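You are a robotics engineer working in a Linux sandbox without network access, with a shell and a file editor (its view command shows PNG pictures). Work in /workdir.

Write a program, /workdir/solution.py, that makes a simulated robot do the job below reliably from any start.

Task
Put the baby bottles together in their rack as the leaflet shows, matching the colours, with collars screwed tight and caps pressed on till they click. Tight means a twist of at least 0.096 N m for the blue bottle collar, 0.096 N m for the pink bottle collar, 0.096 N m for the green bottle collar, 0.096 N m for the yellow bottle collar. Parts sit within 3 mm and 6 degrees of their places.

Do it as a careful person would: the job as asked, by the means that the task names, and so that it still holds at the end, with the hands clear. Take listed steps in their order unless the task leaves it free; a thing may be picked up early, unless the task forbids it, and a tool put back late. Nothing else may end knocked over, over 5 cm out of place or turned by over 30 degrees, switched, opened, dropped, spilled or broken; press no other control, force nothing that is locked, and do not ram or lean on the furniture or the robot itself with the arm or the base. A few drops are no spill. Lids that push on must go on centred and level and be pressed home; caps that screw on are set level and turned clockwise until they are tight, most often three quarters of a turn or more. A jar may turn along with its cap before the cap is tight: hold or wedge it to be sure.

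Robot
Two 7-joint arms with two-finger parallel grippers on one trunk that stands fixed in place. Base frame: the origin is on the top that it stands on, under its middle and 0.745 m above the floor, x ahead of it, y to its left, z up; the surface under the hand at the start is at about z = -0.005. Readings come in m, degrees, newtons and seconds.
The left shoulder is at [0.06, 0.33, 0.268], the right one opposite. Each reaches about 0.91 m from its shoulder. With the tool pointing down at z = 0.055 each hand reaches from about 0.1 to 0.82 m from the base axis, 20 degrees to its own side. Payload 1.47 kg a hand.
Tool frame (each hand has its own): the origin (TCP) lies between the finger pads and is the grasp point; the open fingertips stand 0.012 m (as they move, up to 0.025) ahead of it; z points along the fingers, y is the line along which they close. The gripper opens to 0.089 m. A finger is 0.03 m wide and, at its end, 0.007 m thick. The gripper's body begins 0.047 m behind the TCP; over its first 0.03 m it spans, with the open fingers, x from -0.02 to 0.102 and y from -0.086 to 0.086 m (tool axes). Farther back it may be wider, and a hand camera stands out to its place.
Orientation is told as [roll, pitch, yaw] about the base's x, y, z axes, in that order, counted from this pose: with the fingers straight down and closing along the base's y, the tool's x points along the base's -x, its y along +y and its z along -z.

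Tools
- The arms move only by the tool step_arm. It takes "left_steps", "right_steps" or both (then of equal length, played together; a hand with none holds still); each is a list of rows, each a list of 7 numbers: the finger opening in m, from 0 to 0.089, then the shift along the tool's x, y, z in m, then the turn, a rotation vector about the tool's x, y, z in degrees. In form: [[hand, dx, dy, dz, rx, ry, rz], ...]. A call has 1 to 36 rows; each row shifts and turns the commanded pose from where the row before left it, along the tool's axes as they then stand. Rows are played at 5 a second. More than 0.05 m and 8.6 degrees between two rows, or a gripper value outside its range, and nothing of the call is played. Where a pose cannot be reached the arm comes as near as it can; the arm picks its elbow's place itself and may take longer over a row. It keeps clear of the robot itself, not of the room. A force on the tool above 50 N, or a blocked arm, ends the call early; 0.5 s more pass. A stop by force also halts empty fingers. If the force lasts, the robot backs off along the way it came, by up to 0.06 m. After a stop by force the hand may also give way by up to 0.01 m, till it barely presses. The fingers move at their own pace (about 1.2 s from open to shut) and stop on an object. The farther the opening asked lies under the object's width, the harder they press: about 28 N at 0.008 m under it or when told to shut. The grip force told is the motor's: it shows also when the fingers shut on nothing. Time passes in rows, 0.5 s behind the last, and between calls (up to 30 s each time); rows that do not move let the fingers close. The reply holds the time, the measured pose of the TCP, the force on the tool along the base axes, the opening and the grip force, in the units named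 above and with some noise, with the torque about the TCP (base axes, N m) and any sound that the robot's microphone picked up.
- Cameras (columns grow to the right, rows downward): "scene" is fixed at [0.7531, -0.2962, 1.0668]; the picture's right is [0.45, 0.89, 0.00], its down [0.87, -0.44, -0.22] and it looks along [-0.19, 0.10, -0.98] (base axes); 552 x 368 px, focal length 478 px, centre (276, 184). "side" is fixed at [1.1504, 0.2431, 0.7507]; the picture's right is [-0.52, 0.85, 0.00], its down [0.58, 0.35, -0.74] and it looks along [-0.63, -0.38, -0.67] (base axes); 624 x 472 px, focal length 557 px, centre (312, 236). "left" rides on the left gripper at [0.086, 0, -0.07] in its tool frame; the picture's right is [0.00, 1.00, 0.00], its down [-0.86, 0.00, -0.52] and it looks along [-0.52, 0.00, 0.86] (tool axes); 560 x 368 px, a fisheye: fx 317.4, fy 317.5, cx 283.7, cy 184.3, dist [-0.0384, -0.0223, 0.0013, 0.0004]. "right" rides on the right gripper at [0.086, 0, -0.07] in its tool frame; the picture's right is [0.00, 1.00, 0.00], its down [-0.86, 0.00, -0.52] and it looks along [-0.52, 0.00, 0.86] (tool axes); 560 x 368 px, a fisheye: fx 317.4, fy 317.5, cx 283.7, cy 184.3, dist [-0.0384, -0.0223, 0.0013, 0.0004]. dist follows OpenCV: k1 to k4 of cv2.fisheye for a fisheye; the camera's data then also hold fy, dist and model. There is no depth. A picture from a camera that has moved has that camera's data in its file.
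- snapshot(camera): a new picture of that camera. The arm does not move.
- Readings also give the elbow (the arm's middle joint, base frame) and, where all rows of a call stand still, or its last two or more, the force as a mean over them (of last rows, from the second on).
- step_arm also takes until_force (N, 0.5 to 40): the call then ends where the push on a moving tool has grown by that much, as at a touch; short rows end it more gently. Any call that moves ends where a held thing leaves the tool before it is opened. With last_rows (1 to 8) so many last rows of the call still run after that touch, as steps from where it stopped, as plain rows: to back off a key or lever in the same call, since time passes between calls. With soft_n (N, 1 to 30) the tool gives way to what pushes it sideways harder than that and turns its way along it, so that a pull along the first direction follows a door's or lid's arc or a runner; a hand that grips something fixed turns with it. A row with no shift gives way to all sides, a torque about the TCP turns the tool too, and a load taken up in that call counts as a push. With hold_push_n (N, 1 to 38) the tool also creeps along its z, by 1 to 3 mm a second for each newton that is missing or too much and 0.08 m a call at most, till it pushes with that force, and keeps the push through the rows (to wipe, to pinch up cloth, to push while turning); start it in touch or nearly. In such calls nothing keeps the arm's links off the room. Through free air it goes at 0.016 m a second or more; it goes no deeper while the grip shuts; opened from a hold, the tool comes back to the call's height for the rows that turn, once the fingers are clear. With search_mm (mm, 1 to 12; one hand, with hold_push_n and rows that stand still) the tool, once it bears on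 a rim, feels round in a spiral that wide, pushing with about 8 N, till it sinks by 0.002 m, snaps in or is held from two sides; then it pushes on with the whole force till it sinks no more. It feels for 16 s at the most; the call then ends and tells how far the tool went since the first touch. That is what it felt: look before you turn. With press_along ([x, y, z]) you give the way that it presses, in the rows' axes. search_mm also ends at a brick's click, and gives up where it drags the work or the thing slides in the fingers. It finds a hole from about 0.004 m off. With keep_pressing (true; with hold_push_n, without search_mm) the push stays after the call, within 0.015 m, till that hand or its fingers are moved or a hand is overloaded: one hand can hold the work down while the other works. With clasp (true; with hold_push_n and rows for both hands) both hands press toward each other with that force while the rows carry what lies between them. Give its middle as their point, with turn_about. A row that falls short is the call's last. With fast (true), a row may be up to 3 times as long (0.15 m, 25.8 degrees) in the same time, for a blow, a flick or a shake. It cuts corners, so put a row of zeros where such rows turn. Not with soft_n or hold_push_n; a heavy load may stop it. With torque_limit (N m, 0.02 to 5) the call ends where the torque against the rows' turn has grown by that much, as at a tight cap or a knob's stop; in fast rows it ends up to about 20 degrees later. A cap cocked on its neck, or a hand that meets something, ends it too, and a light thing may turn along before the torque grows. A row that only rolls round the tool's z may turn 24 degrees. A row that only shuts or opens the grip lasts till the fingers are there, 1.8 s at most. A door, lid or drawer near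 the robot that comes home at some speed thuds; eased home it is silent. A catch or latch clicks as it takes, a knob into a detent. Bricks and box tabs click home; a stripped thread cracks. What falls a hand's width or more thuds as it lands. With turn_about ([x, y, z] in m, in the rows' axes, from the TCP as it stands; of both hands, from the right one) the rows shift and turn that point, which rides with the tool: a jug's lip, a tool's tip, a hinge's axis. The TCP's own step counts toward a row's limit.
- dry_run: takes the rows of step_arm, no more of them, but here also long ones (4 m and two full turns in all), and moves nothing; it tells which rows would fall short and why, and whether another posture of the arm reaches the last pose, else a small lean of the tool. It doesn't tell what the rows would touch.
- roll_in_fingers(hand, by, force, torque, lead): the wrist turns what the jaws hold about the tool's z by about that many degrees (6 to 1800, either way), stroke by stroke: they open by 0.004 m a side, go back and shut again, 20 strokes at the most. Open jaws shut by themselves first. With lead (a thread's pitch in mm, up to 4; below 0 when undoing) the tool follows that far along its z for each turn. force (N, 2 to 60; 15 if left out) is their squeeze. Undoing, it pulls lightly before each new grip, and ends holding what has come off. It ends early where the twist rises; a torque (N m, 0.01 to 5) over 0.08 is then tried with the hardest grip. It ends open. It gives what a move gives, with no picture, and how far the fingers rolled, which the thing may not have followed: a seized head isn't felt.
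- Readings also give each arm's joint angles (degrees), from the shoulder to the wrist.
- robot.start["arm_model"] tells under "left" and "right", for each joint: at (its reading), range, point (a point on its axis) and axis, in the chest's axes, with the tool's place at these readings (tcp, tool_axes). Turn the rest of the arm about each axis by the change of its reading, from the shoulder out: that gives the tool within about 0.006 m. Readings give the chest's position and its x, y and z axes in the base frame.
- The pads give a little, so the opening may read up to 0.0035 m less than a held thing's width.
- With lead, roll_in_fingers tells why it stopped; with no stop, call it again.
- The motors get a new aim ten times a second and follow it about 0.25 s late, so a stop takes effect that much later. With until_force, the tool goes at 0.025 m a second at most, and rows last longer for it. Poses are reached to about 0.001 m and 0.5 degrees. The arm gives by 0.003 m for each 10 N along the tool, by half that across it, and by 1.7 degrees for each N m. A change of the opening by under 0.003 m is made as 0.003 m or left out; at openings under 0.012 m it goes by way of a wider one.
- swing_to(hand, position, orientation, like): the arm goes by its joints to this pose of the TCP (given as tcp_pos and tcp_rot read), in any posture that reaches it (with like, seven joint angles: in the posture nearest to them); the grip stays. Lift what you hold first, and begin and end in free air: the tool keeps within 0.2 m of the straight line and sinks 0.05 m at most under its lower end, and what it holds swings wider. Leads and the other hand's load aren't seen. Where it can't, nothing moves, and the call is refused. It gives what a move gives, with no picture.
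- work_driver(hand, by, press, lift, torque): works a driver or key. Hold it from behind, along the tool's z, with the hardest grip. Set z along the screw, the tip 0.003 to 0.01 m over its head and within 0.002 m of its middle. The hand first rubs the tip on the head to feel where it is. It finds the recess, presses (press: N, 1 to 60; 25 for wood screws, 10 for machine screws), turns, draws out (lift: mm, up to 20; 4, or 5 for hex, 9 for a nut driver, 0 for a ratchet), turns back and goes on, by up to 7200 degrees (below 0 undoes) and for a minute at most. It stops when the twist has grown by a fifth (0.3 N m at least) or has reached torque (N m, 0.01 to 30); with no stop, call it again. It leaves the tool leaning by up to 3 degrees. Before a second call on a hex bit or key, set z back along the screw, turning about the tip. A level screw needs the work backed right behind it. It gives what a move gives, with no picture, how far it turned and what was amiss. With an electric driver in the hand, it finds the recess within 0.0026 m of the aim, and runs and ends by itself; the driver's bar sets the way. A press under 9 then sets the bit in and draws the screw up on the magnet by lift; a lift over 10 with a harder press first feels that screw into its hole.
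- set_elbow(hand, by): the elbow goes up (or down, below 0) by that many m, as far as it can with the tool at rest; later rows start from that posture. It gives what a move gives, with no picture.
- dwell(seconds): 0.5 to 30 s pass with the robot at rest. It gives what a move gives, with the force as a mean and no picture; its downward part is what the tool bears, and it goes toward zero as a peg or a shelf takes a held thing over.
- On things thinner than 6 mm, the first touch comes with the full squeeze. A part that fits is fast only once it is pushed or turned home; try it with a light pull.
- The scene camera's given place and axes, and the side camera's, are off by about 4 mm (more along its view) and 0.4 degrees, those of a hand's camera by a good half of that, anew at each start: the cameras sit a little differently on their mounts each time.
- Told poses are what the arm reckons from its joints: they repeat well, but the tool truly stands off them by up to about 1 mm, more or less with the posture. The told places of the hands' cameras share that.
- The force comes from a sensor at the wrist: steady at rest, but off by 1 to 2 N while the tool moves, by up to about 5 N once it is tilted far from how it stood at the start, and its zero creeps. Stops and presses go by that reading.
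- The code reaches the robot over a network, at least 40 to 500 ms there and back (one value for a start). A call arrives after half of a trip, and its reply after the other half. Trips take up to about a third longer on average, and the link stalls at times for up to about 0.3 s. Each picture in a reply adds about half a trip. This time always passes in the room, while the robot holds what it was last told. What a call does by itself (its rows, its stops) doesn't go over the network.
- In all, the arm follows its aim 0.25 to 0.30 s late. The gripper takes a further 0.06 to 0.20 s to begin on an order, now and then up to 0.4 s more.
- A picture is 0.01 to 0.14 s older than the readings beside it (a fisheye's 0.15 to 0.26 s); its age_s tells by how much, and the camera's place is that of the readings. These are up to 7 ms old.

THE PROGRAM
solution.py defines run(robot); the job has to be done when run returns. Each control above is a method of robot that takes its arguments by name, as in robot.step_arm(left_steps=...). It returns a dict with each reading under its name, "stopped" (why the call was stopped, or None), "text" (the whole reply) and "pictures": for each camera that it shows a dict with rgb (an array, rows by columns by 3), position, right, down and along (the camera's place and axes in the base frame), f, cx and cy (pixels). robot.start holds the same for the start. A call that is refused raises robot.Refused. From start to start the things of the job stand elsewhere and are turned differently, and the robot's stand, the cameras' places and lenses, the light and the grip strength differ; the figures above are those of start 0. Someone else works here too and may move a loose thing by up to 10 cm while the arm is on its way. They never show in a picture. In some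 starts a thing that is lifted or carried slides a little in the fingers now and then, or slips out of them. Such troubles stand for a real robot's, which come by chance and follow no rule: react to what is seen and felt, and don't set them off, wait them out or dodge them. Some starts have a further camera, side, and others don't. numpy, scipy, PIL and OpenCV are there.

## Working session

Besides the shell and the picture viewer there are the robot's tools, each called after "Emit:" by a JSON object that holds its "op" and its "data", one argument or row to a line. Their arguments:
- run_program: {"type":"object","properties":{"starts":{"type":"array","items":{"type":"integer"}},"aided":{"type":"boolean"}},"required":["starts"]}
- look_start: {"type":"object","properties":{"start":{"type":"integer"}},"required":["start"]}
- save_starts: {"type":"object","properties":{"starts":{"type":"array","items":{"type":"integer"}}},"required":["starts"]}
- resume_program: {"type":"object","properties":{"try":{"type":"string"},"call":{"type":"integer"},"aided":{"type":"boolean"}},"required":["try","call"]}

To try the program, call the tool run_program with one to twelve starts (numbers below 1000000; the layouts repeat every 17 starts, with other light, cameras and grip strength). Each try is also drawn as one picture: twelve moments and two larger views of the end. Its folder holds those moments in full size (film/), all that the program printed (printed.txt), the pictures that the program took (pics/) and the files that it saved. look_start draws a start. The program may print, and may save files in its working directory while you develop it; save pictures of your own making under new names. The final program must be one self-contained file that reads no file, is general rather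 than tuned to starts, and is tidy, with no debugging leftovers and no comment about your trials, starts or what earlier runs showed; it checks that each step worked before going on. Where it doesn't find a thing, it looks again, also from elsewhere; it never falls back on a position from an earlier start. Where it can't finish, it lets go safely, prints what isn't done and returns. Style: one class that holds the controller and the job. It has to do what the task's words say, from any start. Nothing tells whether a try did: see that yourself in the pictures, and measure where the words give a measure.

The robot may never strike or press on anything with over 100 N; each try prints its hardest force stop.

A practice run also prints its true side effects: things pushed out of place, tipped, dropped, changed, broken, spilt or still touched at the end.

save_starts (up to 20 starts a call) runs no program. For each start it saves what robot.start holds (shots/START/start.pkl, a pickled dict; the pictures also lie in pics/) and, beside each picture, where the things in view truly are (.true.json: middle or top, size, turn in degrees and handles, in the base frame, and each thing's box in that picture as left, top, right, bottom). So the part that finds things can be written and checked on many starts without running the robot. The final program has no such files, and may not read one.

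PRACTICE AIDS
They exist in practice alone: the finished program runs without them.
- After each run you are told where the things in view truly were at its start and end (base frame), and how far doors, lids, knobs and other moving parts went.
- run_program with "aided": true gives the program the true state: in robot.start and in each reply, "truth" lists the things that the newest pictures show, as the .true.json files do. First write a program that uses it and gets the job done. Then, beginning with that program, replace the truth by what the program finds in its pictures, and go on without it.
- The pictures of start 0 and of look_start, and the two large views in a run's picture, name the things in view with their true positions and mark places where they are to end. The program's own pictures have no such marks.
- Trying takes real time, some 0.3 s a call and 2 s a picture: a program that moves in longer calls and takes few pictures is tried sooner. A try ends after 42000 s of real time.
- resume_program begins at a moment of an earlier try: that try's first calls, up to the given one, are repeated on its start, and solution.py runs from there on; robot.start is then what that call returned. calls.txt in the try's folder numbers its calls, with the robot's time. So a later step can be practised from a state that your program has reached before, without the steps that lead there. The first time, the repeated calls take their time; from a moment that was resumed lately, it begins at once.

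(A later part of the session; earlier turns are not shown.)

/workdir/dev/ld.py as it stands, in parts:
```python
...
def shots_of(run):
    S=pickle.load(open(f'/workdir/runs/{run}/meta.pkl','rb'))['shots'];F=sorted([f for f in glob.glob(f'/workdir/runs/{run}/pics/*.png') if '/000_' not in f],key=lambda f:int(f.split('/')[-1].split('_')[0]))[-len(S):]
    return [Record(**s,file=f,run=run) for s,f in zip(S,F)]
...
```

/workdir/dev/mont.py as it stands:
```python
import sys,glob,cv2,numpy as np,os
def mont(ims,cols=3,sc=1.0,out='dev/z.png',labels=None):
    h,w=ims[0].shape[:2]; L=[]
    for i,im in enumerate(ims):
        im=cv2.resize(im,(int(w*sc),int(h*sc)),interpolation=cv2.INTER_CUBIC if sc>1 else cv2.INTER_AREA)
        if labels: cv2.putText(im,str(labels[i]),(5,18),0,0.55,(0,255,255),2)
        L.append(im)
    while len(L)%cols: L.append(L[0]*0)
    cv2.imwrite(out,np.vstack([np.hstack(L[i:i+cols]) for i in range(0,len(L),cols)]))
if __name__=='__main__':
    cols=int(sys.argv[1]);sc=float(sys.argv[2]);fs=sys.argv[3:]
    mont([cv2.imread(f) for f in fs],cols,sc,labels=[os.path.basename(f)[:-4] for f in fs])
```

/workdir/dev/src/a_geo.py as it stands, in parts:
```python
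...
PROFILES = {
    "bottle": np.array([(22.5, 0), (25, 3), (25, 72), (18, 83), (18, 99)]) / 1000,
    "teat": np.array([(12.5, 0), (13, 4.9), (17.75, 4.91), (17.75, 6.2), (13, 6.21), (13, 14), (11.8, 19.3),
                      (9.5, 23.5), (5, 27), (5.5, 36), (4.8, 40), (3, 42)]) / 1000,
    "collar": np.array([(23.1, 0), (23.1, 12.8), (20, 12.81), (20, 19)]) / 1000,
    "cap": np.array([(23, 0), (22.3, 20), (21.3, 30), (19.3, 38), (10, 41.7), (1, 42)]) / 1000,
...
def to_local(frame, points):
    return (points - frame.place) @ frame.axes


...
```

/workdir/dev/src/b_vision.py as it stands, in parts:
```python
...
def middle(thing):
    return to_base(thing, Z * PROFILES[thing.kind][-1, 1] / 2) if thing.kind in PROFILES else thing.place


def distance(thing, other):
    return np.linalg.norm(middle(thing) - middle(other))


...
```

Emit:
{"op": "run_program", "data": {
  "starts": [200,201,202,203,204,205,206,207,208]
}}

```text
start 200: the program ran to its end; ended at 1533 s after 846 calls; force stops 0; side effects: none; picture: runs/027_start200/film.png
truly, at the start (base frame, m): blue baby bottle middle [0.62, -0.216, 0.057], turned -56.0 degrees; bottle teat middle [0.74, 0.014, 0.023], turned 72.0 degrees; pink baby bottle middle [0.492, 0.342, 0.057], turned 30.0 degrees; bottle teat middle [0.614, 0.069, 0.028], turned -48.0 degrees; green baby bottle middle [0.451, 0.071, 0.057], turned -97.0 degrees; bottle teat middle [0.623, -0.001, 0.028], turned 124.0 degrees; yellow baby bottle middle [0.532, -0.316, 0.057], turned -179.0 degrees; bottle teat middle [0.416, 0.284, 0.019], turned 5.0 degrees; blue bottle collar middle [0.684, 0.222, 0.017], turned 178.0 degrees; blue bottle cap middle [0.607, -0.318, 0.028], turned 111.0 degrees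; pink bottle collar middle [0.756, -0.205, 0.008], turned 64.0 degrees; pink bottle cap middle [0.587, 0.359, 0.028], turned -82.0 degrees; green bottle collar middle [0.638, -0.103, 0.017], turned -56.0 degrees; green bottle cap middle [0.433, -0.301, 0.026], turned -48.0 degrees; yellow bottle collar middle [0.772, 0.096, 0.008], turned 104.0 degrees; yellow bottle cap middle [0.733, 0.301, 0.025], turned -132.0 degrees
truly, at the end (base frame, m): blue baby bottle middle [0.537, -0.105, 0.062], turned -128.0 degrees; bottle teat middle [0.535, -0.027, 0.128], turned -32.0 degrees; pink baby bottle middle [0.536, -0.027, 0.062], turned 150.0 degrees; bottle teat middle [0.535, 0.052, 0.128], turned 21.0 degrees; green baby bottle middle [0.535, 0.051, 0.062], turned 163.0 degrees; bottle teat middle [0.537, -0.105, 0.128], turned -94.0 degrees; yellow baby bottle middle [0.535, 0.129, 0.062], turned -168.0 degrees; bottle teat middle [0.536, 0.129, 0.128], turned 130.0 degrees; blue bottle collar middle [0.537, -0.105, 0.11], turned -35.0 degrees; blue bottle cap middle [0.537, -0.105, 0.135], turned -160.0 degrees; pink bottle collar middle [0.536, -0.027, 0.11], turned -1.0 degrees; pink bottle cap middle [0.536, -0.027, 0.135], turned -171.0 degrees; green bottle collar middle [0.535, 0.051, 0.11], turned -5.0 degrees; green bottle cap middle [0.535, 0.051, 0.135], turned 41.0 degrees; yellow bottle collar middle [0.535, 0.129, 0.11], turned -101.0 degrees; yellow bottle cap middle [0.535, 0.129, 0.135], turned 135.0 degrees
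The bottle for the yellow place: it is no longer where it was.
All four bottles are put together.

start 201: the program ran to its end; ended at 1822 s after 1096 calls; force stops 0; side effects: none; picture: runs/027_start201/film.png
truly, at the start (base frame, m): blue baby bottle middle [0.568, -0.31, 0.058], turned -158.0 degrees; bottle teat middle [0.682, -0.309, 0.03], turned 120.0 degrees; pink baby bottle middle [0.458, 0.241, 0.058], turned 171.0 degrees; bottle teat middle [0.575, -0.022, 0.03], turned -93.0 degrees; green baby bottle middle [0.331, 0.286, 0.025], turned -97.0 degrees; bottle teat middle [0.655, 0.002, 0.03], turned 108.0 degrees; yellow baby bottle middle [0.37, -0.285, 0.049], turned 9.0 degrees; bottle teat middle [0.424, -0.037, 0.03], turned 158.0 degrees; blue bottle collar middle [0.633, 0.163, 0.018], turned -113.0 degrees; blue bottle cap middle [0.717, -0.219, 0.021], turned -125.0 degrees; pink bottle collar middle [0.705, -0.092, 0.014], turned -1.0 degrees; pink bottle cap middle [0.56, 0.279, 0.03], turned -162.0 degrees; green bottle collar middle [0.52, -0.205, 0.018], turned 46.0 degrees; green bottle cap middle [0.477, -0.327, 0.03], turned 135.0 degrees; yellow bottle collar middle [0.732, 0.01, 0.009], turned 138.0 degrees; yellow bottle cap middle [0.687, 0.303, 0.03], turned -143.0 degrees
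truly, at the end (base frame, m): blue baby bottle middle [0.499, -0.115, 0.063], turned -79.0 degrees; bottle teat middle [0.499, -0.115, 0.13], turned 165.0 degrees; pink baby bottle middle [0.499, -0.038, 0.063], turned 38.0 degrees; bottle teat middle [0.499, 0.037, 0.13], turned -172.0 degrees; green baby bottle middle [0.499, 0.038, 0.063], turned -90.0 degrees; bottle teat middle [0.501, 0.117, 0.13], turned 10.0 degrees; yellow baby bottle middle [0.501, 0.117, 0.063], turned -51.0 degrees; bottle teat middle [0.499, -0.038, 0.13], turned 45.0 degrees; blue bottle collar middle [0.499, -0.115, 0.111], turned 57.0 degrees; blue bottle cap middle [0.499, -0.115, 0.136], turned -48.0 degrees; pink bottle collar middle [0.499, -0.038, 0.111], turned 35.0 degrees; pink bottle cap middle [0.499, -0.038, 0.136], turned 108.0 degrees; green bottle collar middle [0.499, 0.038, 0.111], turned -66.0 degrees; green bottle cap middle [0.499, 0.038, 0.136], turned 47.0 degrees; yellow bottle collar middle [0.501, 0.117, 0.111], turned 56.0 degrees; yellow bottle cap middle [0.501, 0.117, 0.136], turned 128.0 degrees
The bottle for the blue place: it is no longer where it was.
The bottle for the green place: it slipped out of the fingers.
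The collar for the blue place: it slipped out of the fingers.
The cap for the green place: it slipped out of the fingers.
All four bottles are put together.

start 202: the program ran to its end; ended at 1614 s after 861 calls; force stops 0; side effects: none; picture: runs/027_start202/film.png
truly, at the start (base frame, m): blue baby bottle middle [0.365, -0.196, 0.057], turned 65.0 degrees; bottle teat middle [0.64, -0.408, 0.019], turned -97.0 degrees; pink baby bottle middle [0.338, 0.211, 0.048], turned 119.0 degrees; bottle teat middle [0.562, 0.028, 0.028], turned -26.0 degrees; green baby bottle middle [0.652, 0.122, 0.057], turned 158.0 degrees; bottle teat middle [0.621, -0.007, 0.028], turned 148.0 degrees; yellow baby bottle middle [0.394, -0.37, 0.057], turned -2.0 degrees; bottle teat middle [0.651, 0.31, 0.023], turned 118.0 degrees; blue bottle collar middle [0.576, 0.097, 0.017], turned 96.0 degrees; blue bottle cap middle [0.681, -0.215, 0.019], turned 7.0 degrees; pink bottle collar middle [0.655, -0.136, 0.015], turned 167.0 degrees; pink bottle cap middle [0.484, 0.304, 0.028], turned 90.0 degrees; green bottle collar middle [0.563, -0.209, 0.017], turned 92.0 degrees; green bottle cap middle [0.523, -0.427, 0.026], turned -21.0 degrees; yellow bottle collar middle [0.735, 0.198, 0.008], turned -39.0 degrees; yellow bottle cap middle [0.531, 0.215, 0.028], turned 134.0 degrees
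truly, at the end (base frame, m): blue baby bottle middle [0.46, -0.163, 0.062], turned 91.0 degrees; bottle teat middle [0.46, -0.163, 0.128], turned -51.0 degrees; pink baby bottle middle [0.467, -0.087, 0.062], turned -14.0 degrees; bottle teat middle [0.478, -0.008, 0.128], turned -60.0 degrees; green baby bottle middle [0.478, -0.008, 0.062], turned -79.0 degrees; bottle teat middle [0.467, -0.087, 0.128], turned 49.0 degrees; yellow baby bottle middle [0.487, 0.069, 0.062], turned -59.0 degrees; bottle teat middle [0.486, 0.069, 0.128], turned 148.0 degrees; blue bottle collar middle [0.46, -0.163, 0.11], turned 162.0 degrees; blue bottle cap middle [0.46, -0.163, 0.135], turned 97.0 degrees; pink bottle collar middle [0.467, -0.087, 0.11], turned 110.0 degrees; pink bottle cap middle [0.467, -0.087, 0.135], turned 0.0 degrees; green bottle collar middle [0.478, -0.008, 0.11], turned 21.0 degrees; green bottle cap middle [0.478, -0.008, 0.135], turned 158.0 degrees; yellow bottle collar middle [0.487, 0.069, 0.11], turned 101.0 degrees; yellow bottle cap middle [0.487, 0.069, 0.135], turned 54.0 degrees
The collar for the blue place: the hand met something on its way.
All four bottles are put together.

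start 203: the program ran to its end; ended at 1409 s after 812 calls; force stops 0; side effects: none; picture: runs/027_start203/film.png
truly, at the start (base frame, m): blue baby bottle middle [0.476, -0.304, 0.056], turned -134.0 degrees; bottle teat middle [0.584, -0.324, 0.027], turned -160.0 degrees; pink baby bottle middle [0.454, 0.204, 0.056], turned -97.0 degrees; bottle teat middle [0.569, -0.081, 0.027], turned 76.0 degrees; green baby bottle middle [0.385, -0.121, 0.056], turned 65.0 degrees; bottle teat middle [0.617, 0.051, 0.027], turned 11.0 degrees; yellow baby bottle middle [0.683, -0.161, 0.047], turned 17.0 degrees; bottle teat middle [0.682, -0.082, 0.022], turned -108.0 degrees; blue bottle collar middle [0.635, 0.143, 0.016], turned -114.0 degrees; blue bottle cap middle [0.669, -0.367, 0.018], turned 85.0 degrees; pink bottle collar middle [0.674, -0.285, 0.007], turned 138.0 degrees; pink bottle cap middle [0.552, 0.292, 0.027], turned -77.0 degrees; green bottle collar middle [0.598, -0.194, 0.016], turned 83.0 degrees; green bottle cap middle [0.544, -0.44, 0.023], turned -161.0 degrees; yellow bottle collar middle [0.408, 0.109, 0.016], turned -82.0 degrees; yellow bottle cap middle [0.666, 0.278, 0.027], turned -77.0 degrees
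truly, at the end (base frame, m): blue baby bottle middle [0.47, -0.165, 0.061], turned 158.0 degrees; bottle teat middle [0.47, -0.166, 0.127], turned 127.0 degrees; pink baby bottle middle [0.479, -0.087, 0.061], turned 69.0 degrees; bottle teat middle [0.487, -0.009, 0.127], turned 70.0 degrees; green baby bottle middle [0.488, -0.009, 0.061], turned 73.0 degrees; bottle teat middle [0.494, 0.067, 0.127], turned -145.0 degrees; yellow baby bottle middle [0.494, 0.068, 0.061], turned -118.0 degrees; bottle teat middle [0.48, -0.087, 0.127], turned 126.0 degrees; blue bottle collar middle [0.47, -0.165, 0.109], turned 34.0 degrees; blue bottle cap middle [0.47, -0.165, 0.134], turned 175.0 degrees; pink bottle collar middle [0.479, -0.087, 0.109], turned 10.0 degrees; pink bottle cap middle [0.479, -0.087, 0.134], turned -167.0 degrees; green bottle collar middle [0.488, -0.009, 0.109], turned 100.0 degrees; green bottle cap middle [0.488, -0.009, 0.134], turned 18.0 degrees; yellow bottle collar middle [0.494, 0.068, 0.109], turned 146.0 degrees; yellow bottle cap middle [0.494, 0.068, 0.134], turned -157.0 degrees
All four bottles are put together.

start 204: the program ran to its end; ended at 1266 s after 757 calls; force stops 0; side effects: none; picture: runs/027_start204/film.png
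truly, at the start (base frame, m): blue baby bottle middle [0.398, -0.36, 0.053], turned -20.0 degrees; bottle teat middle [0.649, -0.471, 0.016], turned -109.0 degrees; pink baby bottle middle [0.729, 0.12, 0.053], turned 67.0 degrees; bottle teat middle [0.624, -0.151, 0.025], turned -141.0 degrees; green baby bottle middle [0.61, 0.101, 0.053], turned 37.0 degrees; bottle teat middle [0.634, -0.075, 0.025], turned -163.0 degrees; yellow baby bottle middle [0.707, -0.321, 0.044], turned -22.0 degrees; bottle teat middle [0.718, -0.241, 0.016], turned 175.0 degrees; blue bottle collar middle [0.679, -0.008, 0.013], turned 168.0 degrees; blue bottle cap middle [0.391, -0.465, 0.023], turned -25.0 degrees; pink bottle collar middle [0.398, -0.201, 0.013], turned -152.0 degrees; pink bottle cap middle [0.389, 0.225, 0.016], turned 108.0 degrees; green bottle collar middle [0.573, -0.246, 0.013], turned -99.0 degrees; green bottle cap middle [0.563, -0.476, 0.025], turned -19.0 degrees; yellow bottle collar middle [0.781, -0.02, 0.004], turned -142.0 degrees; yellow bottle cap middle [0.749, -0.102, 0.016], turned 97.0 degrees
truly, at the end (base frame, m): blue baby bottle middle [0.482, -0.225, 0.058], turned -92.0 degrees; bottle teat middle [0.482, -0.226, 0.125], turned -172.0 degrees; pink baby bottle middle [0.502, -0.151, 0.058], turned -60.0 degrees; bottle teat middle [0.522, -0.075, 0.125], turned 122.0 degrees; green baby bottle middle [0.521, -0.075, 0.058], turned 162.0 degrees; bottle teat middle [0.54, 0.001, 0.125], turned 157.0 degrees; yellow baby bottle middle [0.541, 0.001, 0.058], turned -12.0 degrees; bottle teat middle [0.502, -0.151, 0.125], turned -172.0 degrees; blue bottle collar middle [0.482, -0.225, 0.107], turned 61.0 degrees; blue bottle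 cap middle [0.482, -0.225, 0.131], turned 154.0 degrees; pink bottle collar middle [0.502, -0.151, 0.107], turned -66.0 degrees; pink bottle cap middle [0.502, -0.151, 0.131], turned -41.0 degrees; green bottle collar middle [0.521, -0.075, 0.107], turned -171.0 degrees; green bottle cap middle [0.521, -0.075, 0.131], turned 71.0 degrees; yellow bottle collar middle [0.541, 0.001, 0.107], turned 71.0 degrees; yellow bottle cap middle [0.541, 0.001, 0.131], turned 157.0 degrees
All four bottles are put together.

start 205: the program ran to its end; ended at 1556 s after 830 calls; force stops 0; side effects: none; picture: runs/027_start205/film.png
truly, at the start (base frame, m): blue baby bottle middle [0.501, -0.407, 0.054], turned -129.0 degrees; bottle teat middle [0.639, -0.433, 0.017], turned -25.0 degrees; pink baby bottle middle [0.448, 0.224, 0.054], turned 87.0 degrees; bottle teat middle [0.552, -0.147, 0.026], turned -135.0 degrees; green baby bottle middle [0.382, -0.051, 0.054], turned -131.0 degrees; bottle teat middle [0.567, -0.019, 0.026], turned 2.0 degrees; yellow baby bottle middle [0.354, -0.334, 0.054], turned -136.0 degrees; bottle teat middle [0.617, 0.118, 0.026], turned 109.0 degrees; blue bottle collar middle [0.575, 0.042, 0.014], turned -26.0 degrees; blue bottle cap middle [0.349, -0.235, 0.026], turned -69.0 degrees; pink bottle collar middle [0.563, -0.323, 0.014], turned -80.0 degrees; pink bottle cap middle [0.669, -0.139, 0.021], turned 6.0 degrees; green bottle collar middle [0.57, -0.081, 0.014], turned -95.0 degrees; green bottle cap middle [0.676, -0.223, 0.017], turned -105.0 degrees; yellow bottle collar middle [0.61, 0.284, 0.011], turned 93.0 degrees; yellow bottle cap middle [0.696, 0.042, 0.022], turned 132.0 degrees
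truly, at the end (base frame, m): blue baby bottle middle [0.448, -0.183, 0.059], turned -7.0 degrees; bottle teat middle [0.448, -0.183, 0.126], turned -74.0 degrees; pink baby bottle middle [0.462, -0.106, 0.059], turned -30.0 degrees; bottle teat middle [0.463, -0.106, 0.126], turned -73.0 degrees; green baby bottle middle [0.475, -0.03, 0.059], turned 42.0 degrees; bottle teat middle [0.474, -0.031, 0.126], turned -119.0 degrees; yellow baby bottle middle [0.49, 0.047, 0.059], turned -179.0 degrees; bottle teat middle [0.49, 0.048, 0.126], turned -85.0 degrees; blue bottle collar middle [0.448, -0.183, 0.107], turned 97.0 degrees; blue bottle cap middle [0.448, -0.183, 0.132], turned 32.0 degrees; pink bottle collar middle [0.462, -0.106, 0.107], turned -34.0 degrees; pink bottle cap middle [0.462, -0.106, 0.132], turned 95.0 degrees; green bottle collar middle [0.475, -0.03, 0.107], turned 172.0 degrees; green bottle cap middle [0.475, -0.03, 0.132], turned -24.0 degrees; yellow bottle collar middle [0.49, 0.047, 0.107], turned 163.0 degrees; yellow bottle cap middle [0.49, 0.047, 0.132], turned 43.0 degrees
The bottle for the blue place: it is no longer where it was.
All four bottles are put together.

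start 206: the program ran to its end; ended at 1450 s after 826 calls; force stops 0; side effects: none; picture: runs/027_start206/film.png
truly, at the start (base frame, m): blue baby bottle middle [0.533, -0.166, 0.058], turned -91.0 degrees; bottle teat middle [0.664, 0.156, 0.02], turned -108.0 degrees; pink baby bottle middle [0.341, 0.24, 0.058], turned -171.0 degrees; bottle teat middle [0.531, 0.086, 0.029], turned -103.0 degrees; green baby bottle middle [0.544, 0.31, 0.058], turned 72.0 degrees; bottle teat middle [0.585, 0.1, 0.029], turned 97.0 degrees; yellow baby bottle middle [0.676, -0.224, 0.058], turned 119.0 degrees; bottle teat middle [0.391, 0.364, 0.029], turned -76.0 degrees; blue bottle collar middle [0.538, 0.221, 0.018], turned 20.0 degrees; blue bottle cap middle [0.652, -0.317, 0.025], turned 18.0 degrees; pink bottle collar middle [0.383, -0.041, 0.018], turned 161.0 degrees; pink bottle cap middle [0.522, 0.392, 0.029], turned -172.0 degrees; green bottle collar middle [0.565, -0.065, 0.018], turned -131.0 degrees; green bottle cap middle [0.406, -0.288, 0.029], turned 108.0 degrees; yellow bottle collar middle [0.583, 0.423, 0.015], turned -87.0 degrees; yellow bottle cap middle [0.652, 0.259, 0.02], turned -55.0 degrees
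truly, at the end (base frame, m): blue baby bottle middle [0.471, -0.074, 0.063], turned -119.0 degrees; bottle teat middle [0.452, 0.08, 0.129], turned 31.0 degrees; pink baby bottle middle [0.461, 0.003, 0.063], turned -29.0 degrees; bottle teat middle [0.471, -0.075, 0.129], turned 39.0 degrees; green baby bottle middle [0.452, 0.081, 0.063], turned -159.0 degrees; bottle teat middle [0.462, 0.002, 0.129], turned 16.0 degrees; yellow baby bottle middle [0.443, 0.158, 0.063], turned 165.0 degrees; bottle teat middle [0.443, 0.158, 0.129], turned 147.0 degrees; blue bottle collar middle [0.471, -0.074, 0.111], turned -157.0 degrees; blue bottle cap middle [0.471, -0.074, 0.136], turned -160.0 degrees; pink bottle collar middle [0.461, 0.003, 0.111], turned 146.0 degrees; pink bottle cap middle [0.461, 0.003, 0.136], turned 105.0 degrees; green bottle collar middle [0.452, 0.081, 0.111], turned 34.0 degrees; green bottle cap middle [0.452, 0.081, 0.136], turned -162.0 degrees; yellow bottle collar middle [0.443, 0.158, 0.111], turned 90.0 degrees; yellow bottle cap middle [0.443, 0.158, 0.136], turned -133.0 degrees
The teat for the blue place: it is no longer where it was.
The teat for the pink place: it slipped out of the fingers.
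All four bottles are put together.

start 207: the program ran to its end; ended at 1275 s after 745 calls; force stops 0; side effects: none; picture: runs/027_start207/film.png
truly, at the start (base frame, m): blue baby bottle middle [0.576, -0.173, 0.05], turned -26.0 degrees; bottle teat middle [0.683, -0.075, 0.012], turned 100.0 degrees; pink baby bottle middle [0.449, 0.455, 0.05], turned -134.0 degrees; bottle teat middle [0.556, 0.075, 0.021], turned -43.0 degrees; green baby bottle middle [0.525, 0.33, 0.05], turned -90.0 degrees; bottle teat middle [0.529, 0.158, 0.021], turned 61.0 degrees; yellow baby bottle middle [0.499, -0.239, 0.05], turned 52.0 degrees; bottle teat middle [0.553, 0.469, 0.012], turned -19.0 degrees; blue bottle collar middle [0.449, 0.3, 0.01], turned -14.0 degrees; blue bottle cap middle [0.375, -0.133, 0.02], turned 128.0 degrees; pink bottle collar middle [0.668, -0.146, 0.01], turned 40.0 degrees; pink bottle cap middle [0.356, 0.461, 0.017], turned 21.0 degrees; green bottle collar middle [0.546, -0.01, 0.01], turned 108.0 degrees; green bottle cap middle [0.629, 0.098, 0.019], turned 18.0 degrees; yellow bottle collar middle [0.609, 0.186, 0.007], turned 41.0 degrees; yellow bottle cap middle [0.321, 0.194, 0.021], turned -44.0 degrees
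truly, at the end (base frame, m): blue baby bottle middle [0.453, -0.027, 0.055], turned -85.0 degrees; bottle teat middle [0.453, -0.027, 0.121], turned 21.0 degrees; pink baby bottle middle [0.438, 0.049, 0.055], turned 109.0 degrees; bottle teat middle [0.437, 0.049, 0.121], turned -4.0 degrees; green baby bottle middle [0.419, 0.127, 0.055], turned 89.0 degrees; bottle teat middle [0.419, 0.126, 0.121], turned 21.0 degrees; yellow baby bottle middle [0.404, 0.2, 0.055], turned 130.0 degrees; bottle teat middle [0.404, 0.201, 0.121], turned -120.0 degrees; blue bottle collar middle [0.453, -0.027, 0.103], turned 111.0 degrees; blue bottle cap middle [0.453, -0.027, 0.128], turned 39.0 degrees; pink bottle collar middle [0.438, 0.049, 0.103], turned 114.0 degrees; pink bottle cap middle [0.438, 0.049, 0.128], turned -156.0 degrees; green bottle collar middle [0.419, 0.127, 0.103], turned 96.0 degrees; green bottle cap middle [0.419, 0.127, 0.128], turned 108.0 degrees; yellow bottle collar middle [0.404, 0.2, 0.103], turned -38.0 degrees; yellow bottle cap middle [0.404, 0.2, 0.128], turned 4.0 degrees
All four bottles are put together.

start 208: the program ran to its end; ended at 1944 s after 1026 calls; force stops 0; side effects: by bottle3 on the floor; picture: runs/027_start208/film.png
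truly, at the start (base frame, m): blue baby bottle middle [0.487, -0.223, 0.056], turned -135.0 degrees; bottle teat middle [0.665, -0.333, 0.022], turned -34.0 degrees; pink baby bottle middle [0.263, 0.359, 0.022], turned 92.0 degrees; bottle teat middle [0.606, 0.036, 0.028], turned -108.0 degrees; green baby bottle middle [0.445, 0.26, 0.056], turned 85.0 degrees; bottle teat middle [0.565, 0.096, 0.028], turned 15.0 degrees; yellow baby bottle middle [0.361, -0.205, 0.046], turned -11.0 degrees; bottle teat middle [0.588, 0.349, 0.028], turned -74.0 degrees; blue bottle collar middle [0.593, 0.194, 0.016], turned -2.0 degrees; blue bottle cap middle [0.727, -0.323, 0.019], turned -86.0 degrees; pink bottle collar middle [0.562, -0.18, 0.016], turned 97.0 degrees; pink bottle cap middle [0.688, 0.277, 0.019], turned 39.0 degrees; green bottle collar middle [0.629, -0.056, 0.016], turned 89.0 degrees; green bottle cap middle [0.73, -0.193, 0.019], turned -155.0 degrees; yellow bottle collar middle [0.353, 0.238, 0.014], turned -166.0 degrees; yellow bottle cap middle [0.68, 0.148, 0.019], turned 51.0 degrees
truly, at the end (base frame, m): blue baby bottle middle [0.493, -0.089, 0.061], turned 153.0 degrees; bottle teat middle [0.492, -0.09, 0.128], turned -55.0 degrees; pink baby bottle middle [0.485, -0.011, 0.061], turned 18.0 degrees; bottle teat middle [0.484, -0.011, 0.128], turned 157.0 degrees; green baby bottle middle [0.477, 0.066, 0.061], turned -101.0 degrees; bottle teat middle [0.476, 0.066, 0.128], turned -51.0 degrees; yellow baby bottle middle [0.456, 0.755, -0.717], turned 128.0 degrees; bottle teat middle [0.588, 0.349, 0.028], turned -74.0 degrees; blue bottle collar middle [0.493, -0.089, 0.11], turned 139.0 degrees; blue bottle cap middle [0.493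, -0.089, 0.134], turned 4.0 degrees; pink bottle collar middle [0.485, -0.011, 0.11], turned 42.0 degrees; pink bottle cap middle [0.485, -0.011, 0.134], turned -40.0 degrees; green bottle collar middle [0.477, 0.066, 0.11], turned 58.0 degrees; green bottle cap middle [0.477, 0.066, 0.134], turned -75.0 degrees; yellow bottle collar middle [0.353, 0.238, 0.014], turned -166.0 degrees; yellow bottle cap middle [0.68, 0.148, 0.019], turned 51.0 degrees
The bottle for the yellow place: it slipped out of the fingers.
The bottle for the yellow place: it is no longer where it was.
The bottle for the yellow place: it is not to be seen.
The bottle for the yellow place: it is no longer where it was.
The bottle for the yellow place: it is no longer where it was.
The bottle for the yellow place: it is not to be seen.
Not done: bottle for the yellow place, teat for the yellow place, collar for the yellow place, cap for the yellow place.
```

View /workdir/runs/027_start208/film.png

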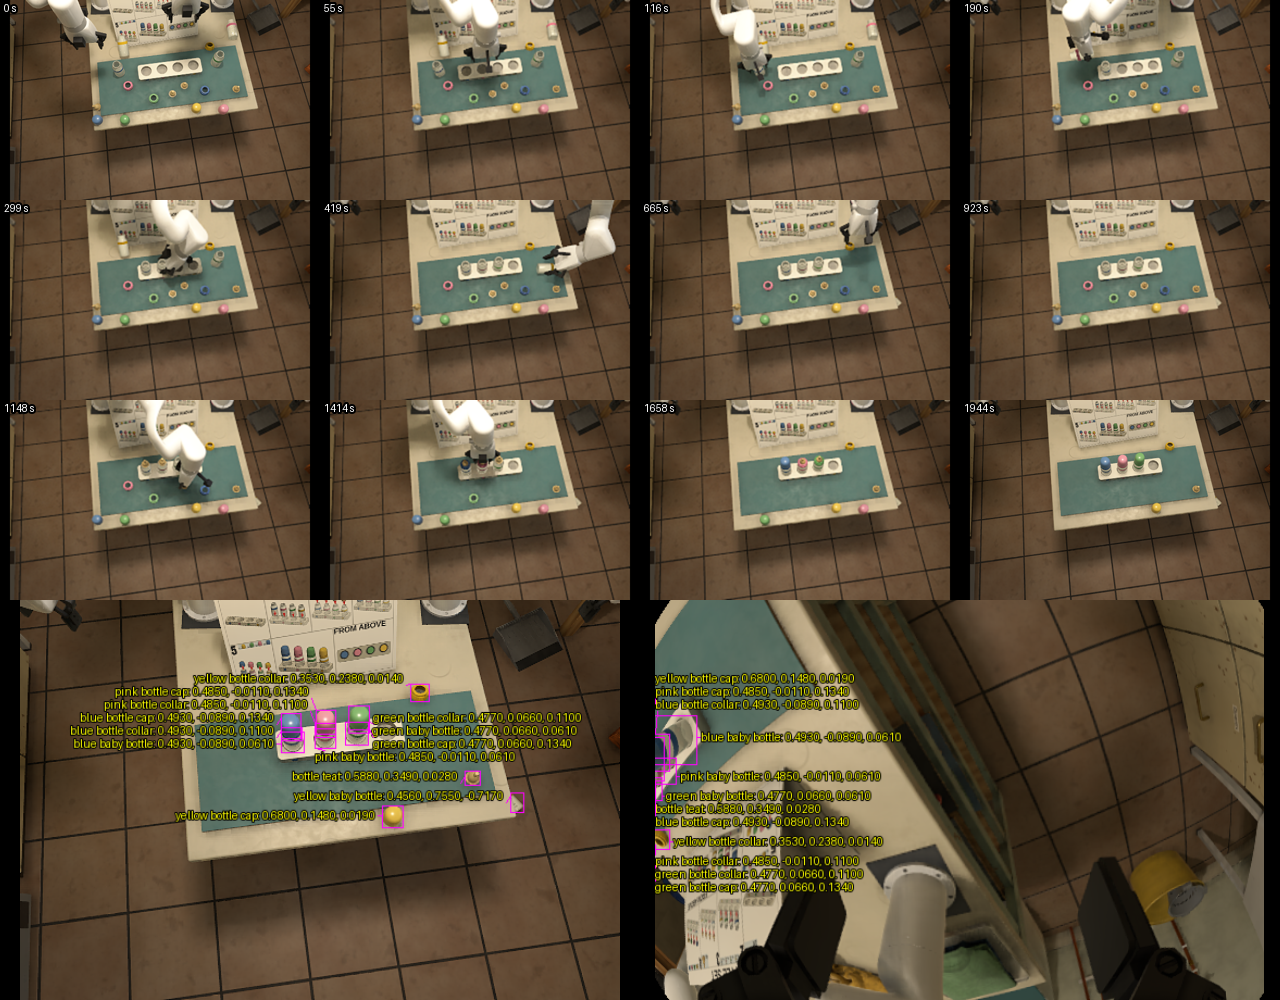

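```bash
cd /workdir; ls runs/027_start208 runs/027_start208/film; ls runs/027_start208/pics | grep png | sed -n 55,110p | tr '\n' ' '; cat runs/027_start208/pics/060_*.json; grep -v "step_arm$\|dwell$\|snapshot$\|swing_to$" runs/027_start208/calls.txt | head
```

```text
runs/027_start208:
calls.txt
film
film.png
pics
printed.txt
solution.py

runs/027_start208/film:
00_0s.png
01_55s.png
02_116s.png
03_190s.png
04_299s.png
05_419s.png
06_665s.png
07_923s.png
08_1148s.png
09_1414s.png
10_1658s.png
11_1944s.png
115_left.png 121_left.png 131_left.png 136_left.png 139_left.png 142_left.png 146_left.png 150_right.png 153_right.png 157_right.png 160_right.png 165_right.png 168_right.png 172_right.png 180_right.png 184_right.png 194_right.png 197_right.png 204_left.png 207_left.png 211_left.png 217_left.png 220_left.png 230_left.png 233_left.png 238_left.png 241_left.png 244_left.png 250_left.png 260_left.png 264_left.png 267_left.png 270_left.png 273_left.png 278_right.png 281_right.png 284_right.png 287_right.png 293_left.png 296_left.png 299_left.png 306_left.png 310_left.png 313_left.png 316_left.png 319_left.png 324_right.png 327_right.png 330_right.png 333_right.png 339_left.png 342_left.png 346_left.png 349_left.png 352_left.png 355_left.png cat: 'runs/027_start208/pics/060_*.json': No such file or directory
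```

```bash
cd /workdir/runs/027_start208 && for n in 238 241 244 250 260 264 267 273 293 296 299 306 310 313 316 319 339 342; do echo -n "$(sed -n ${n}p calls.txt); "; done; sed -n 244,260p calls.txt | tr '\n' ';'; sed -n 299,306p calls.txt | tr '\n' ';'; cd /workdir; python dev/mont.py 4 0.7 $(for n in 238 241 244 250 260 264 267 273 293 296 299 306 310 313 339 342; do ls runs/027_start208/pics/${n}_*.png; done)
```

```text
238 441.7 s swing_to; 241 445.7 s snapshot; 244 449.1 s snapshot; 250 456.1 s snapshot; 260 484.6 s dwell; 264 490.4 s step_arm; 267 493.1 s snapshot; 273 503.3 s dwell; 293 529.0 s snapshot; 296 564.5 s swing_to; 299 567.2 s step_arm; 306 576.6 s swing_to; 310 580.9 s dwell; 313 584.2 s dwell; 316 589.5 s swing_to; 319 592.8 s swing_to; 339 644.1 s swing_to; 342 646.8 s swing_to; 244 449.1 s snapshot;245 450.9 s swing_to;246 452.0 s dwell;247 452.2 s snapshot;248 454.8 s swing_to;249 456.0 s dwell;250 456.1 s snapshot;251 466.6 s swing_to;252 467.9 s step_arm;253 471.4 s swing_to;254 472.6 s dwell;255 472.7 s snapshot;256 478.2 s step_arm;257 479.4 s dwell;258 479.6 s snapshot;259 483.5 s step_arm;260 484.6 s dwell;299 567.2 s step_arm;300 568.3 s dwell;301 568.5 s snapshot;302 569.8 s step_arm;303 573.3 s swing_to;304 574.4 s dwell;305 574.6 s snapshot;306 576.6 s swing_to;
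```

View /workdir/dev/z.png

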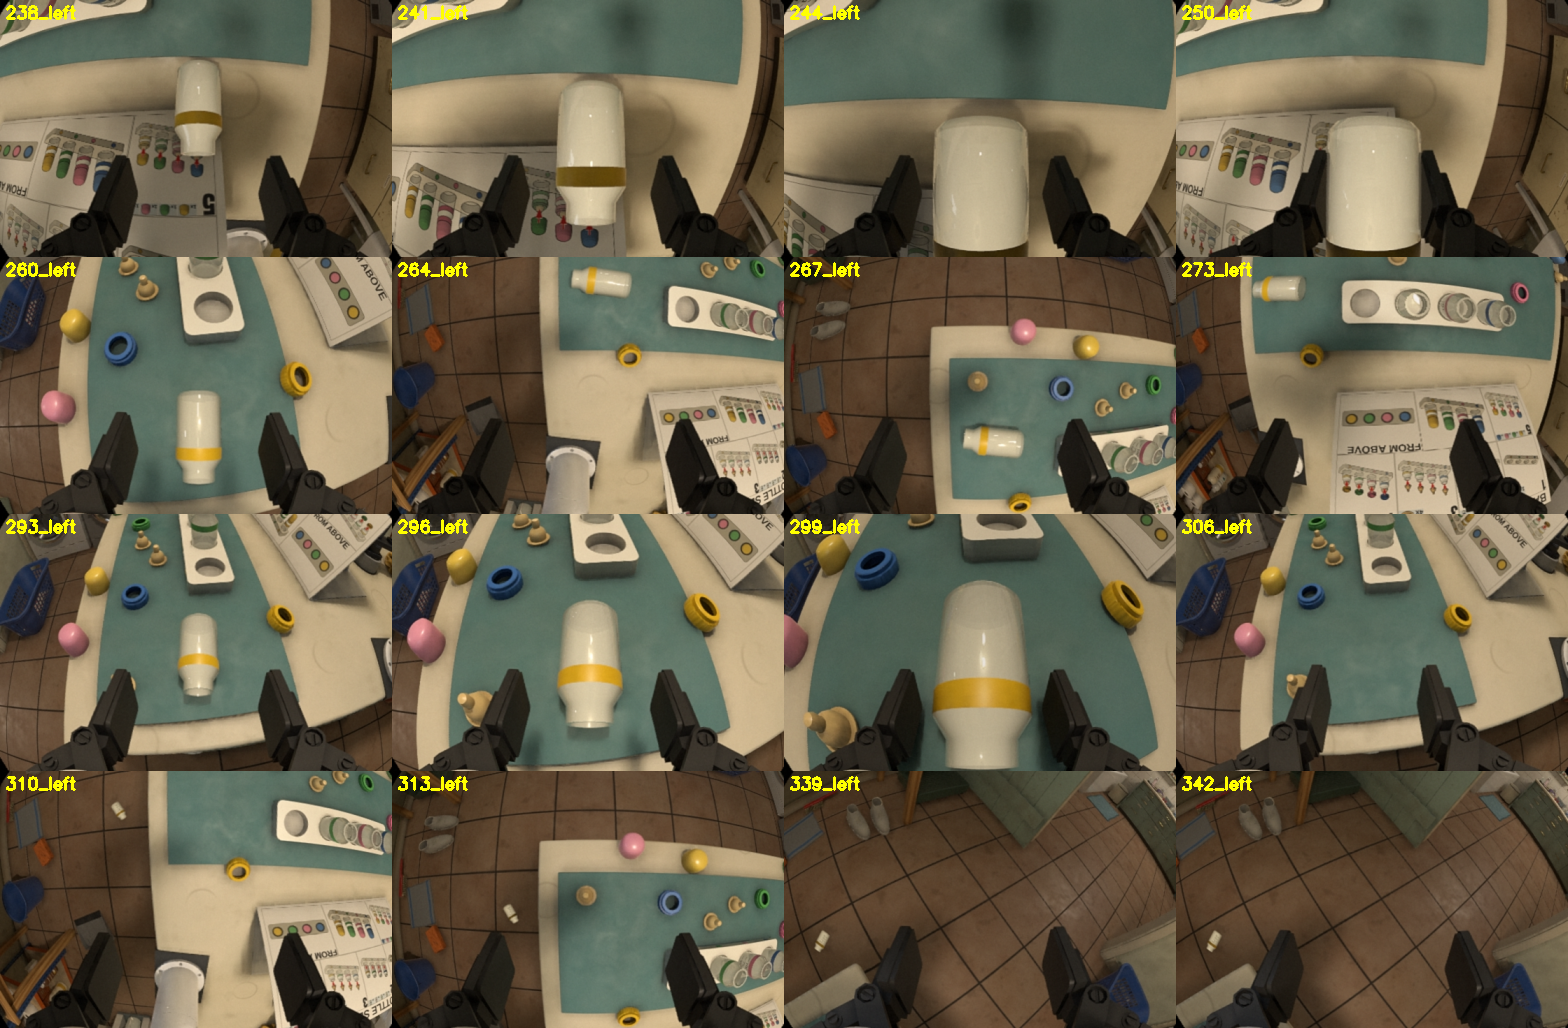

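```bash
cd /workdir && export OMP_NUM_THREADS=1 OPENBLAS_NUM_THREADS=1 && cat dev/t_drops.py; cat dev/t_plan.py
```

```text
import re,sys
for run in sys.argv[1:]:
    L=open(f'runs/{run}/log.txt').read().split('=====')[1:];o=[]
    for b in L:
        k,c=b.split()[:2]
        if 'FORCED' in b:
            f=re.search(r'FORCED DROP (\S+)',b)[1];o.append(f'{c[0]}{k[:3]} f{f}')
    print(run,o)
exec(open('dev/ld.py').read())
import time
from multiprocessing import Pool
cv2.setNumThreads(1)
LAY=pickle.load(open('dev/layouts.pkl','rb'))
def one(st,only=False):
    s=start_of(st);j=BottleAssembly(Record(start=s,Refused=Exception));L=LAY[st];j.rack=L['rack'];j.leaflet=L['leaflet'];t0=time.time()
    j.rack.place[2]=RACK_HEIGHT+max(t['foot_top_z'][0] for t in L['truth'] if t['tilt']==0)
    j.mat=Record(place=j.rack.place-Z*RACK_HEIGHT,axes=j.rack.axes,limits=np.array([[-.09,.186],[-.357,.357]]))
    for a in j.arms.values(): a.least_turn=least_turn(a,j.leaflet)
    for t in L['truth']:
        k,c=kindcol(t);l=to_local(j.mat,np.array(t['centre']));d=np.abs(j.mat.limits-l[:2,None]);i,sg=np.unravel_index(d.argmin(),(2,2));out=j.mat.axes[:,i]*(2*sg-1) if t['tilt']<45 else -j.mat.axes[:,0]
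        ax=np.cos(np.radians(t['tilt']))*Z+np.sin(np.radians(t['tilt']))*out;j.loose.append(Record(kind=k,colour=c,place=t['centre']-ax*PROFILES[k][-1,1]/2,axes=axes_along(ax)))
    if only: return j
    o=f'{st} least {[int(a.least_turn) for a in j.arms.values()]}'
    for k in PROFILES:
        for c in COLOURS:
            try:
                for it in range(4):
                    p=j.choose(j.seat(k,c),0);j.hand=p.hand;j.loose=[q for q in j.loose if q is not p.part];j.held=in_fingers(relative(p.pose,p.part),p.grip)
                    lean=angle_between(p.part.axes[:,2],-p.pose.axes[:,2]);w=j.plan_seating(k,c) if p.direct else None
                    if lean>16 or p.room<.008 or not w: o+=f' | {c[0]}{k[:3]} L{lean:.0f} r{p.room*1000:.0f}'
                    if w: break
                    w=j.plan_aside(j.seat(k,c));q=let_go(absolute(w.pose,j.held),j.mat);tl=angle_between(q.axes[:,2],Z);o+=f' {"NOSEAT " if p.direct else ""}aside t{tl:.0f} r{w.room*1000:.0f}';j.loose.append(q);j.held=None
                j.placed.add((k,c))
            except RuntimeError as e: o+=f' | {c} {k} FAIL {e}'
            j.held=None
    return o+f' [{time.time()-t0:.0f}s]'
if __name__=='__main__':
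    for o in Pool(2).imap(one,map(int,sys.argv[1:]) if sys.argv[1:] else range(17)): print(o,flush=True)
```

```bash
cd /workdir && export OMP_NUM_THREADS=1 OPENBLAS_NUM_THREADS=1 && cat > dev/t_land.py <<'E'
exec(open('dev/ld.py').read())
import re,os
R=[]
for d in sorted(glob.glob('runs/0[12]*')):
    run=d.split('/')[-1]
    if not os.path.exists(d+'/log.txt') or run<'017' or run[:3] in('025','026'): continue
    L=open(d+'/log.txt').read().split('\n');job=None
    try: S=shots_of(run)
    except Exception as e: continue
    for i,l in enumerate(L):
        if l.startswith('====='): job=l.split()[1:3]
        if l.startswith('MISHAP it slipped'):
            m=re.match(r'(\d+) t\S+ (\S+) \w \[([^]]*)\]',L[i-1])
            if not m: continue
            n=int(m[1]);tcp=np.array(eval(m[3]));forced=any('FORCED' in x for x in L[i-5:i])
            before=[s for s in S if s.n<n][-1];after=[s for s in S if s.n>n and s.where.startswith(('pick','examine'))]
            if not after: end=None
            else:
                old=[p for p in before.parts if p.kind==job[0]];
                new=[p for p in after[0].parts if p.kind==job[0] and (job[0]=='teat' or p.colour==job[1])]
                if job[0]=='teat': new=sorted(new,key=lambda p:-min(distance(p,q) for q in old))[:1] if len(new)==4 else []
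                end=middle(new[0]) if new else None
            R.append((job[0],round(tcp[2]-before.mat.place[2],2),run[:3]+run[9:],'F' if forced else 'nat',to_local(before.mat,tcp)[:2].round(2).tolist(),'LOST' if end is None else round(np.linalg.norm((end-tcp)[:2]),2)))
for k in PROFILES:
    print(k,' | '.join(f'h{r[1]} {r[3]} {r[5]}'+(f' at{r[4]} {r[2]}' if r[5]=='LOST' else '') for r in sorted([r for r in R if r[0]==k],key=lambda r:r[1])))
E
python dev/t_land.py
```

```text
bottle h0.05 nat 0.01 | h0.17 nat 0.03 | h0.21 nat 0.03 | h0.21 nat 0.14 | h0.21 F 0.0 | h0.21 F 0.01 | h0.21 F 0.08 | h0.21 F 0.0 | h0.21 F 0.0 | h0.21 F 0.03 | h0.21 F 0.1 | h0.21 nat 0.0 | h0.22 nat 0.1
teat h0.05 nat 0.0 | h0.05 nat 0.01 | h0.16 nat 0.0 | h0.17 F 0.0 | h0.18 F LOST at[0.19, -0.36] 02110 | h0.18 F 0.04 | h0.18 F 0.04 | h0.18 F 0.0 | h0.18 F 0.0 | h0.19 F LOST at[0.06, -0.04] 02110 | h0.21 F LOST at[0.08, 0.05] 02110 | h0.21 F 0.02 | h0.21 F 0.21 | h0.21 F 0.07 | h0.21 F 0.2 | h0.21 nat 0.32 | h0.21 F 0.04 | h0.21 nat 0.03 | h0.21 F 0.05 | h0.21 F 0.0 | h0.21 F 0.0 | h0.21 F 0.0 | h0.21 F 0.04 | h0.21 F 0.11 | h0.21 F 0.04 | h0.21 nat 0.02 | h0.21 F 0.05 | h0.21 F 0.0 | h0.21 F 0.12 | h0.21 F 0.08 | h0.22 nat 0.02
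collar h0.06 nat 0.02 | h0.11 nat 0.06 | h0.16 nat 0.13 | h0.2 F 0.0 | h0.2 F 0.08 | h0.2 F 0.31 | h0.2 F 0.08 | h0.2 F 0.0 | h0.2 F 0.0 | h0.2 F 0.0 | h0.2 nat 0.04 | h0.2 F 0.06 | h0.2 F LOST at[0.2, -0.07] 024145 | h0.2 F 0.0 | h0.2 F 0.0 | h0.21 nat 0.03 | h0.22 nat 0.04
cap h0.19 nat 0.06 | h0.21 F LOST at[0.03, 0.33] 02110 | h0.21 F LOST at[0.2, -0.21] 02114 | h0.21 F 0.0 | h0.21 F 0.0 | h0.21 F 0.06 | h0.21 F 0.0 | h0.21 F 0.18 | h0.21 F LOST at[0.21, -0.2] 0218 | h0.21 F 0.08 | h0.21 F 0.15 | h0.21 F 0.19 | h0.21 nat 0.19 | h0.21 F 0.07 | h0.21 F 0.05 | h0.21 F 0.0 | h0.21 nat 0.04 | h0.21 F LOST at[0.02, 0.24] 024151 | h0.22 F 0.0 | h0.22 F 0.08 | h0.22 F 0.03 | h0.22 F 0.0 | h0.22 F 0.12
```

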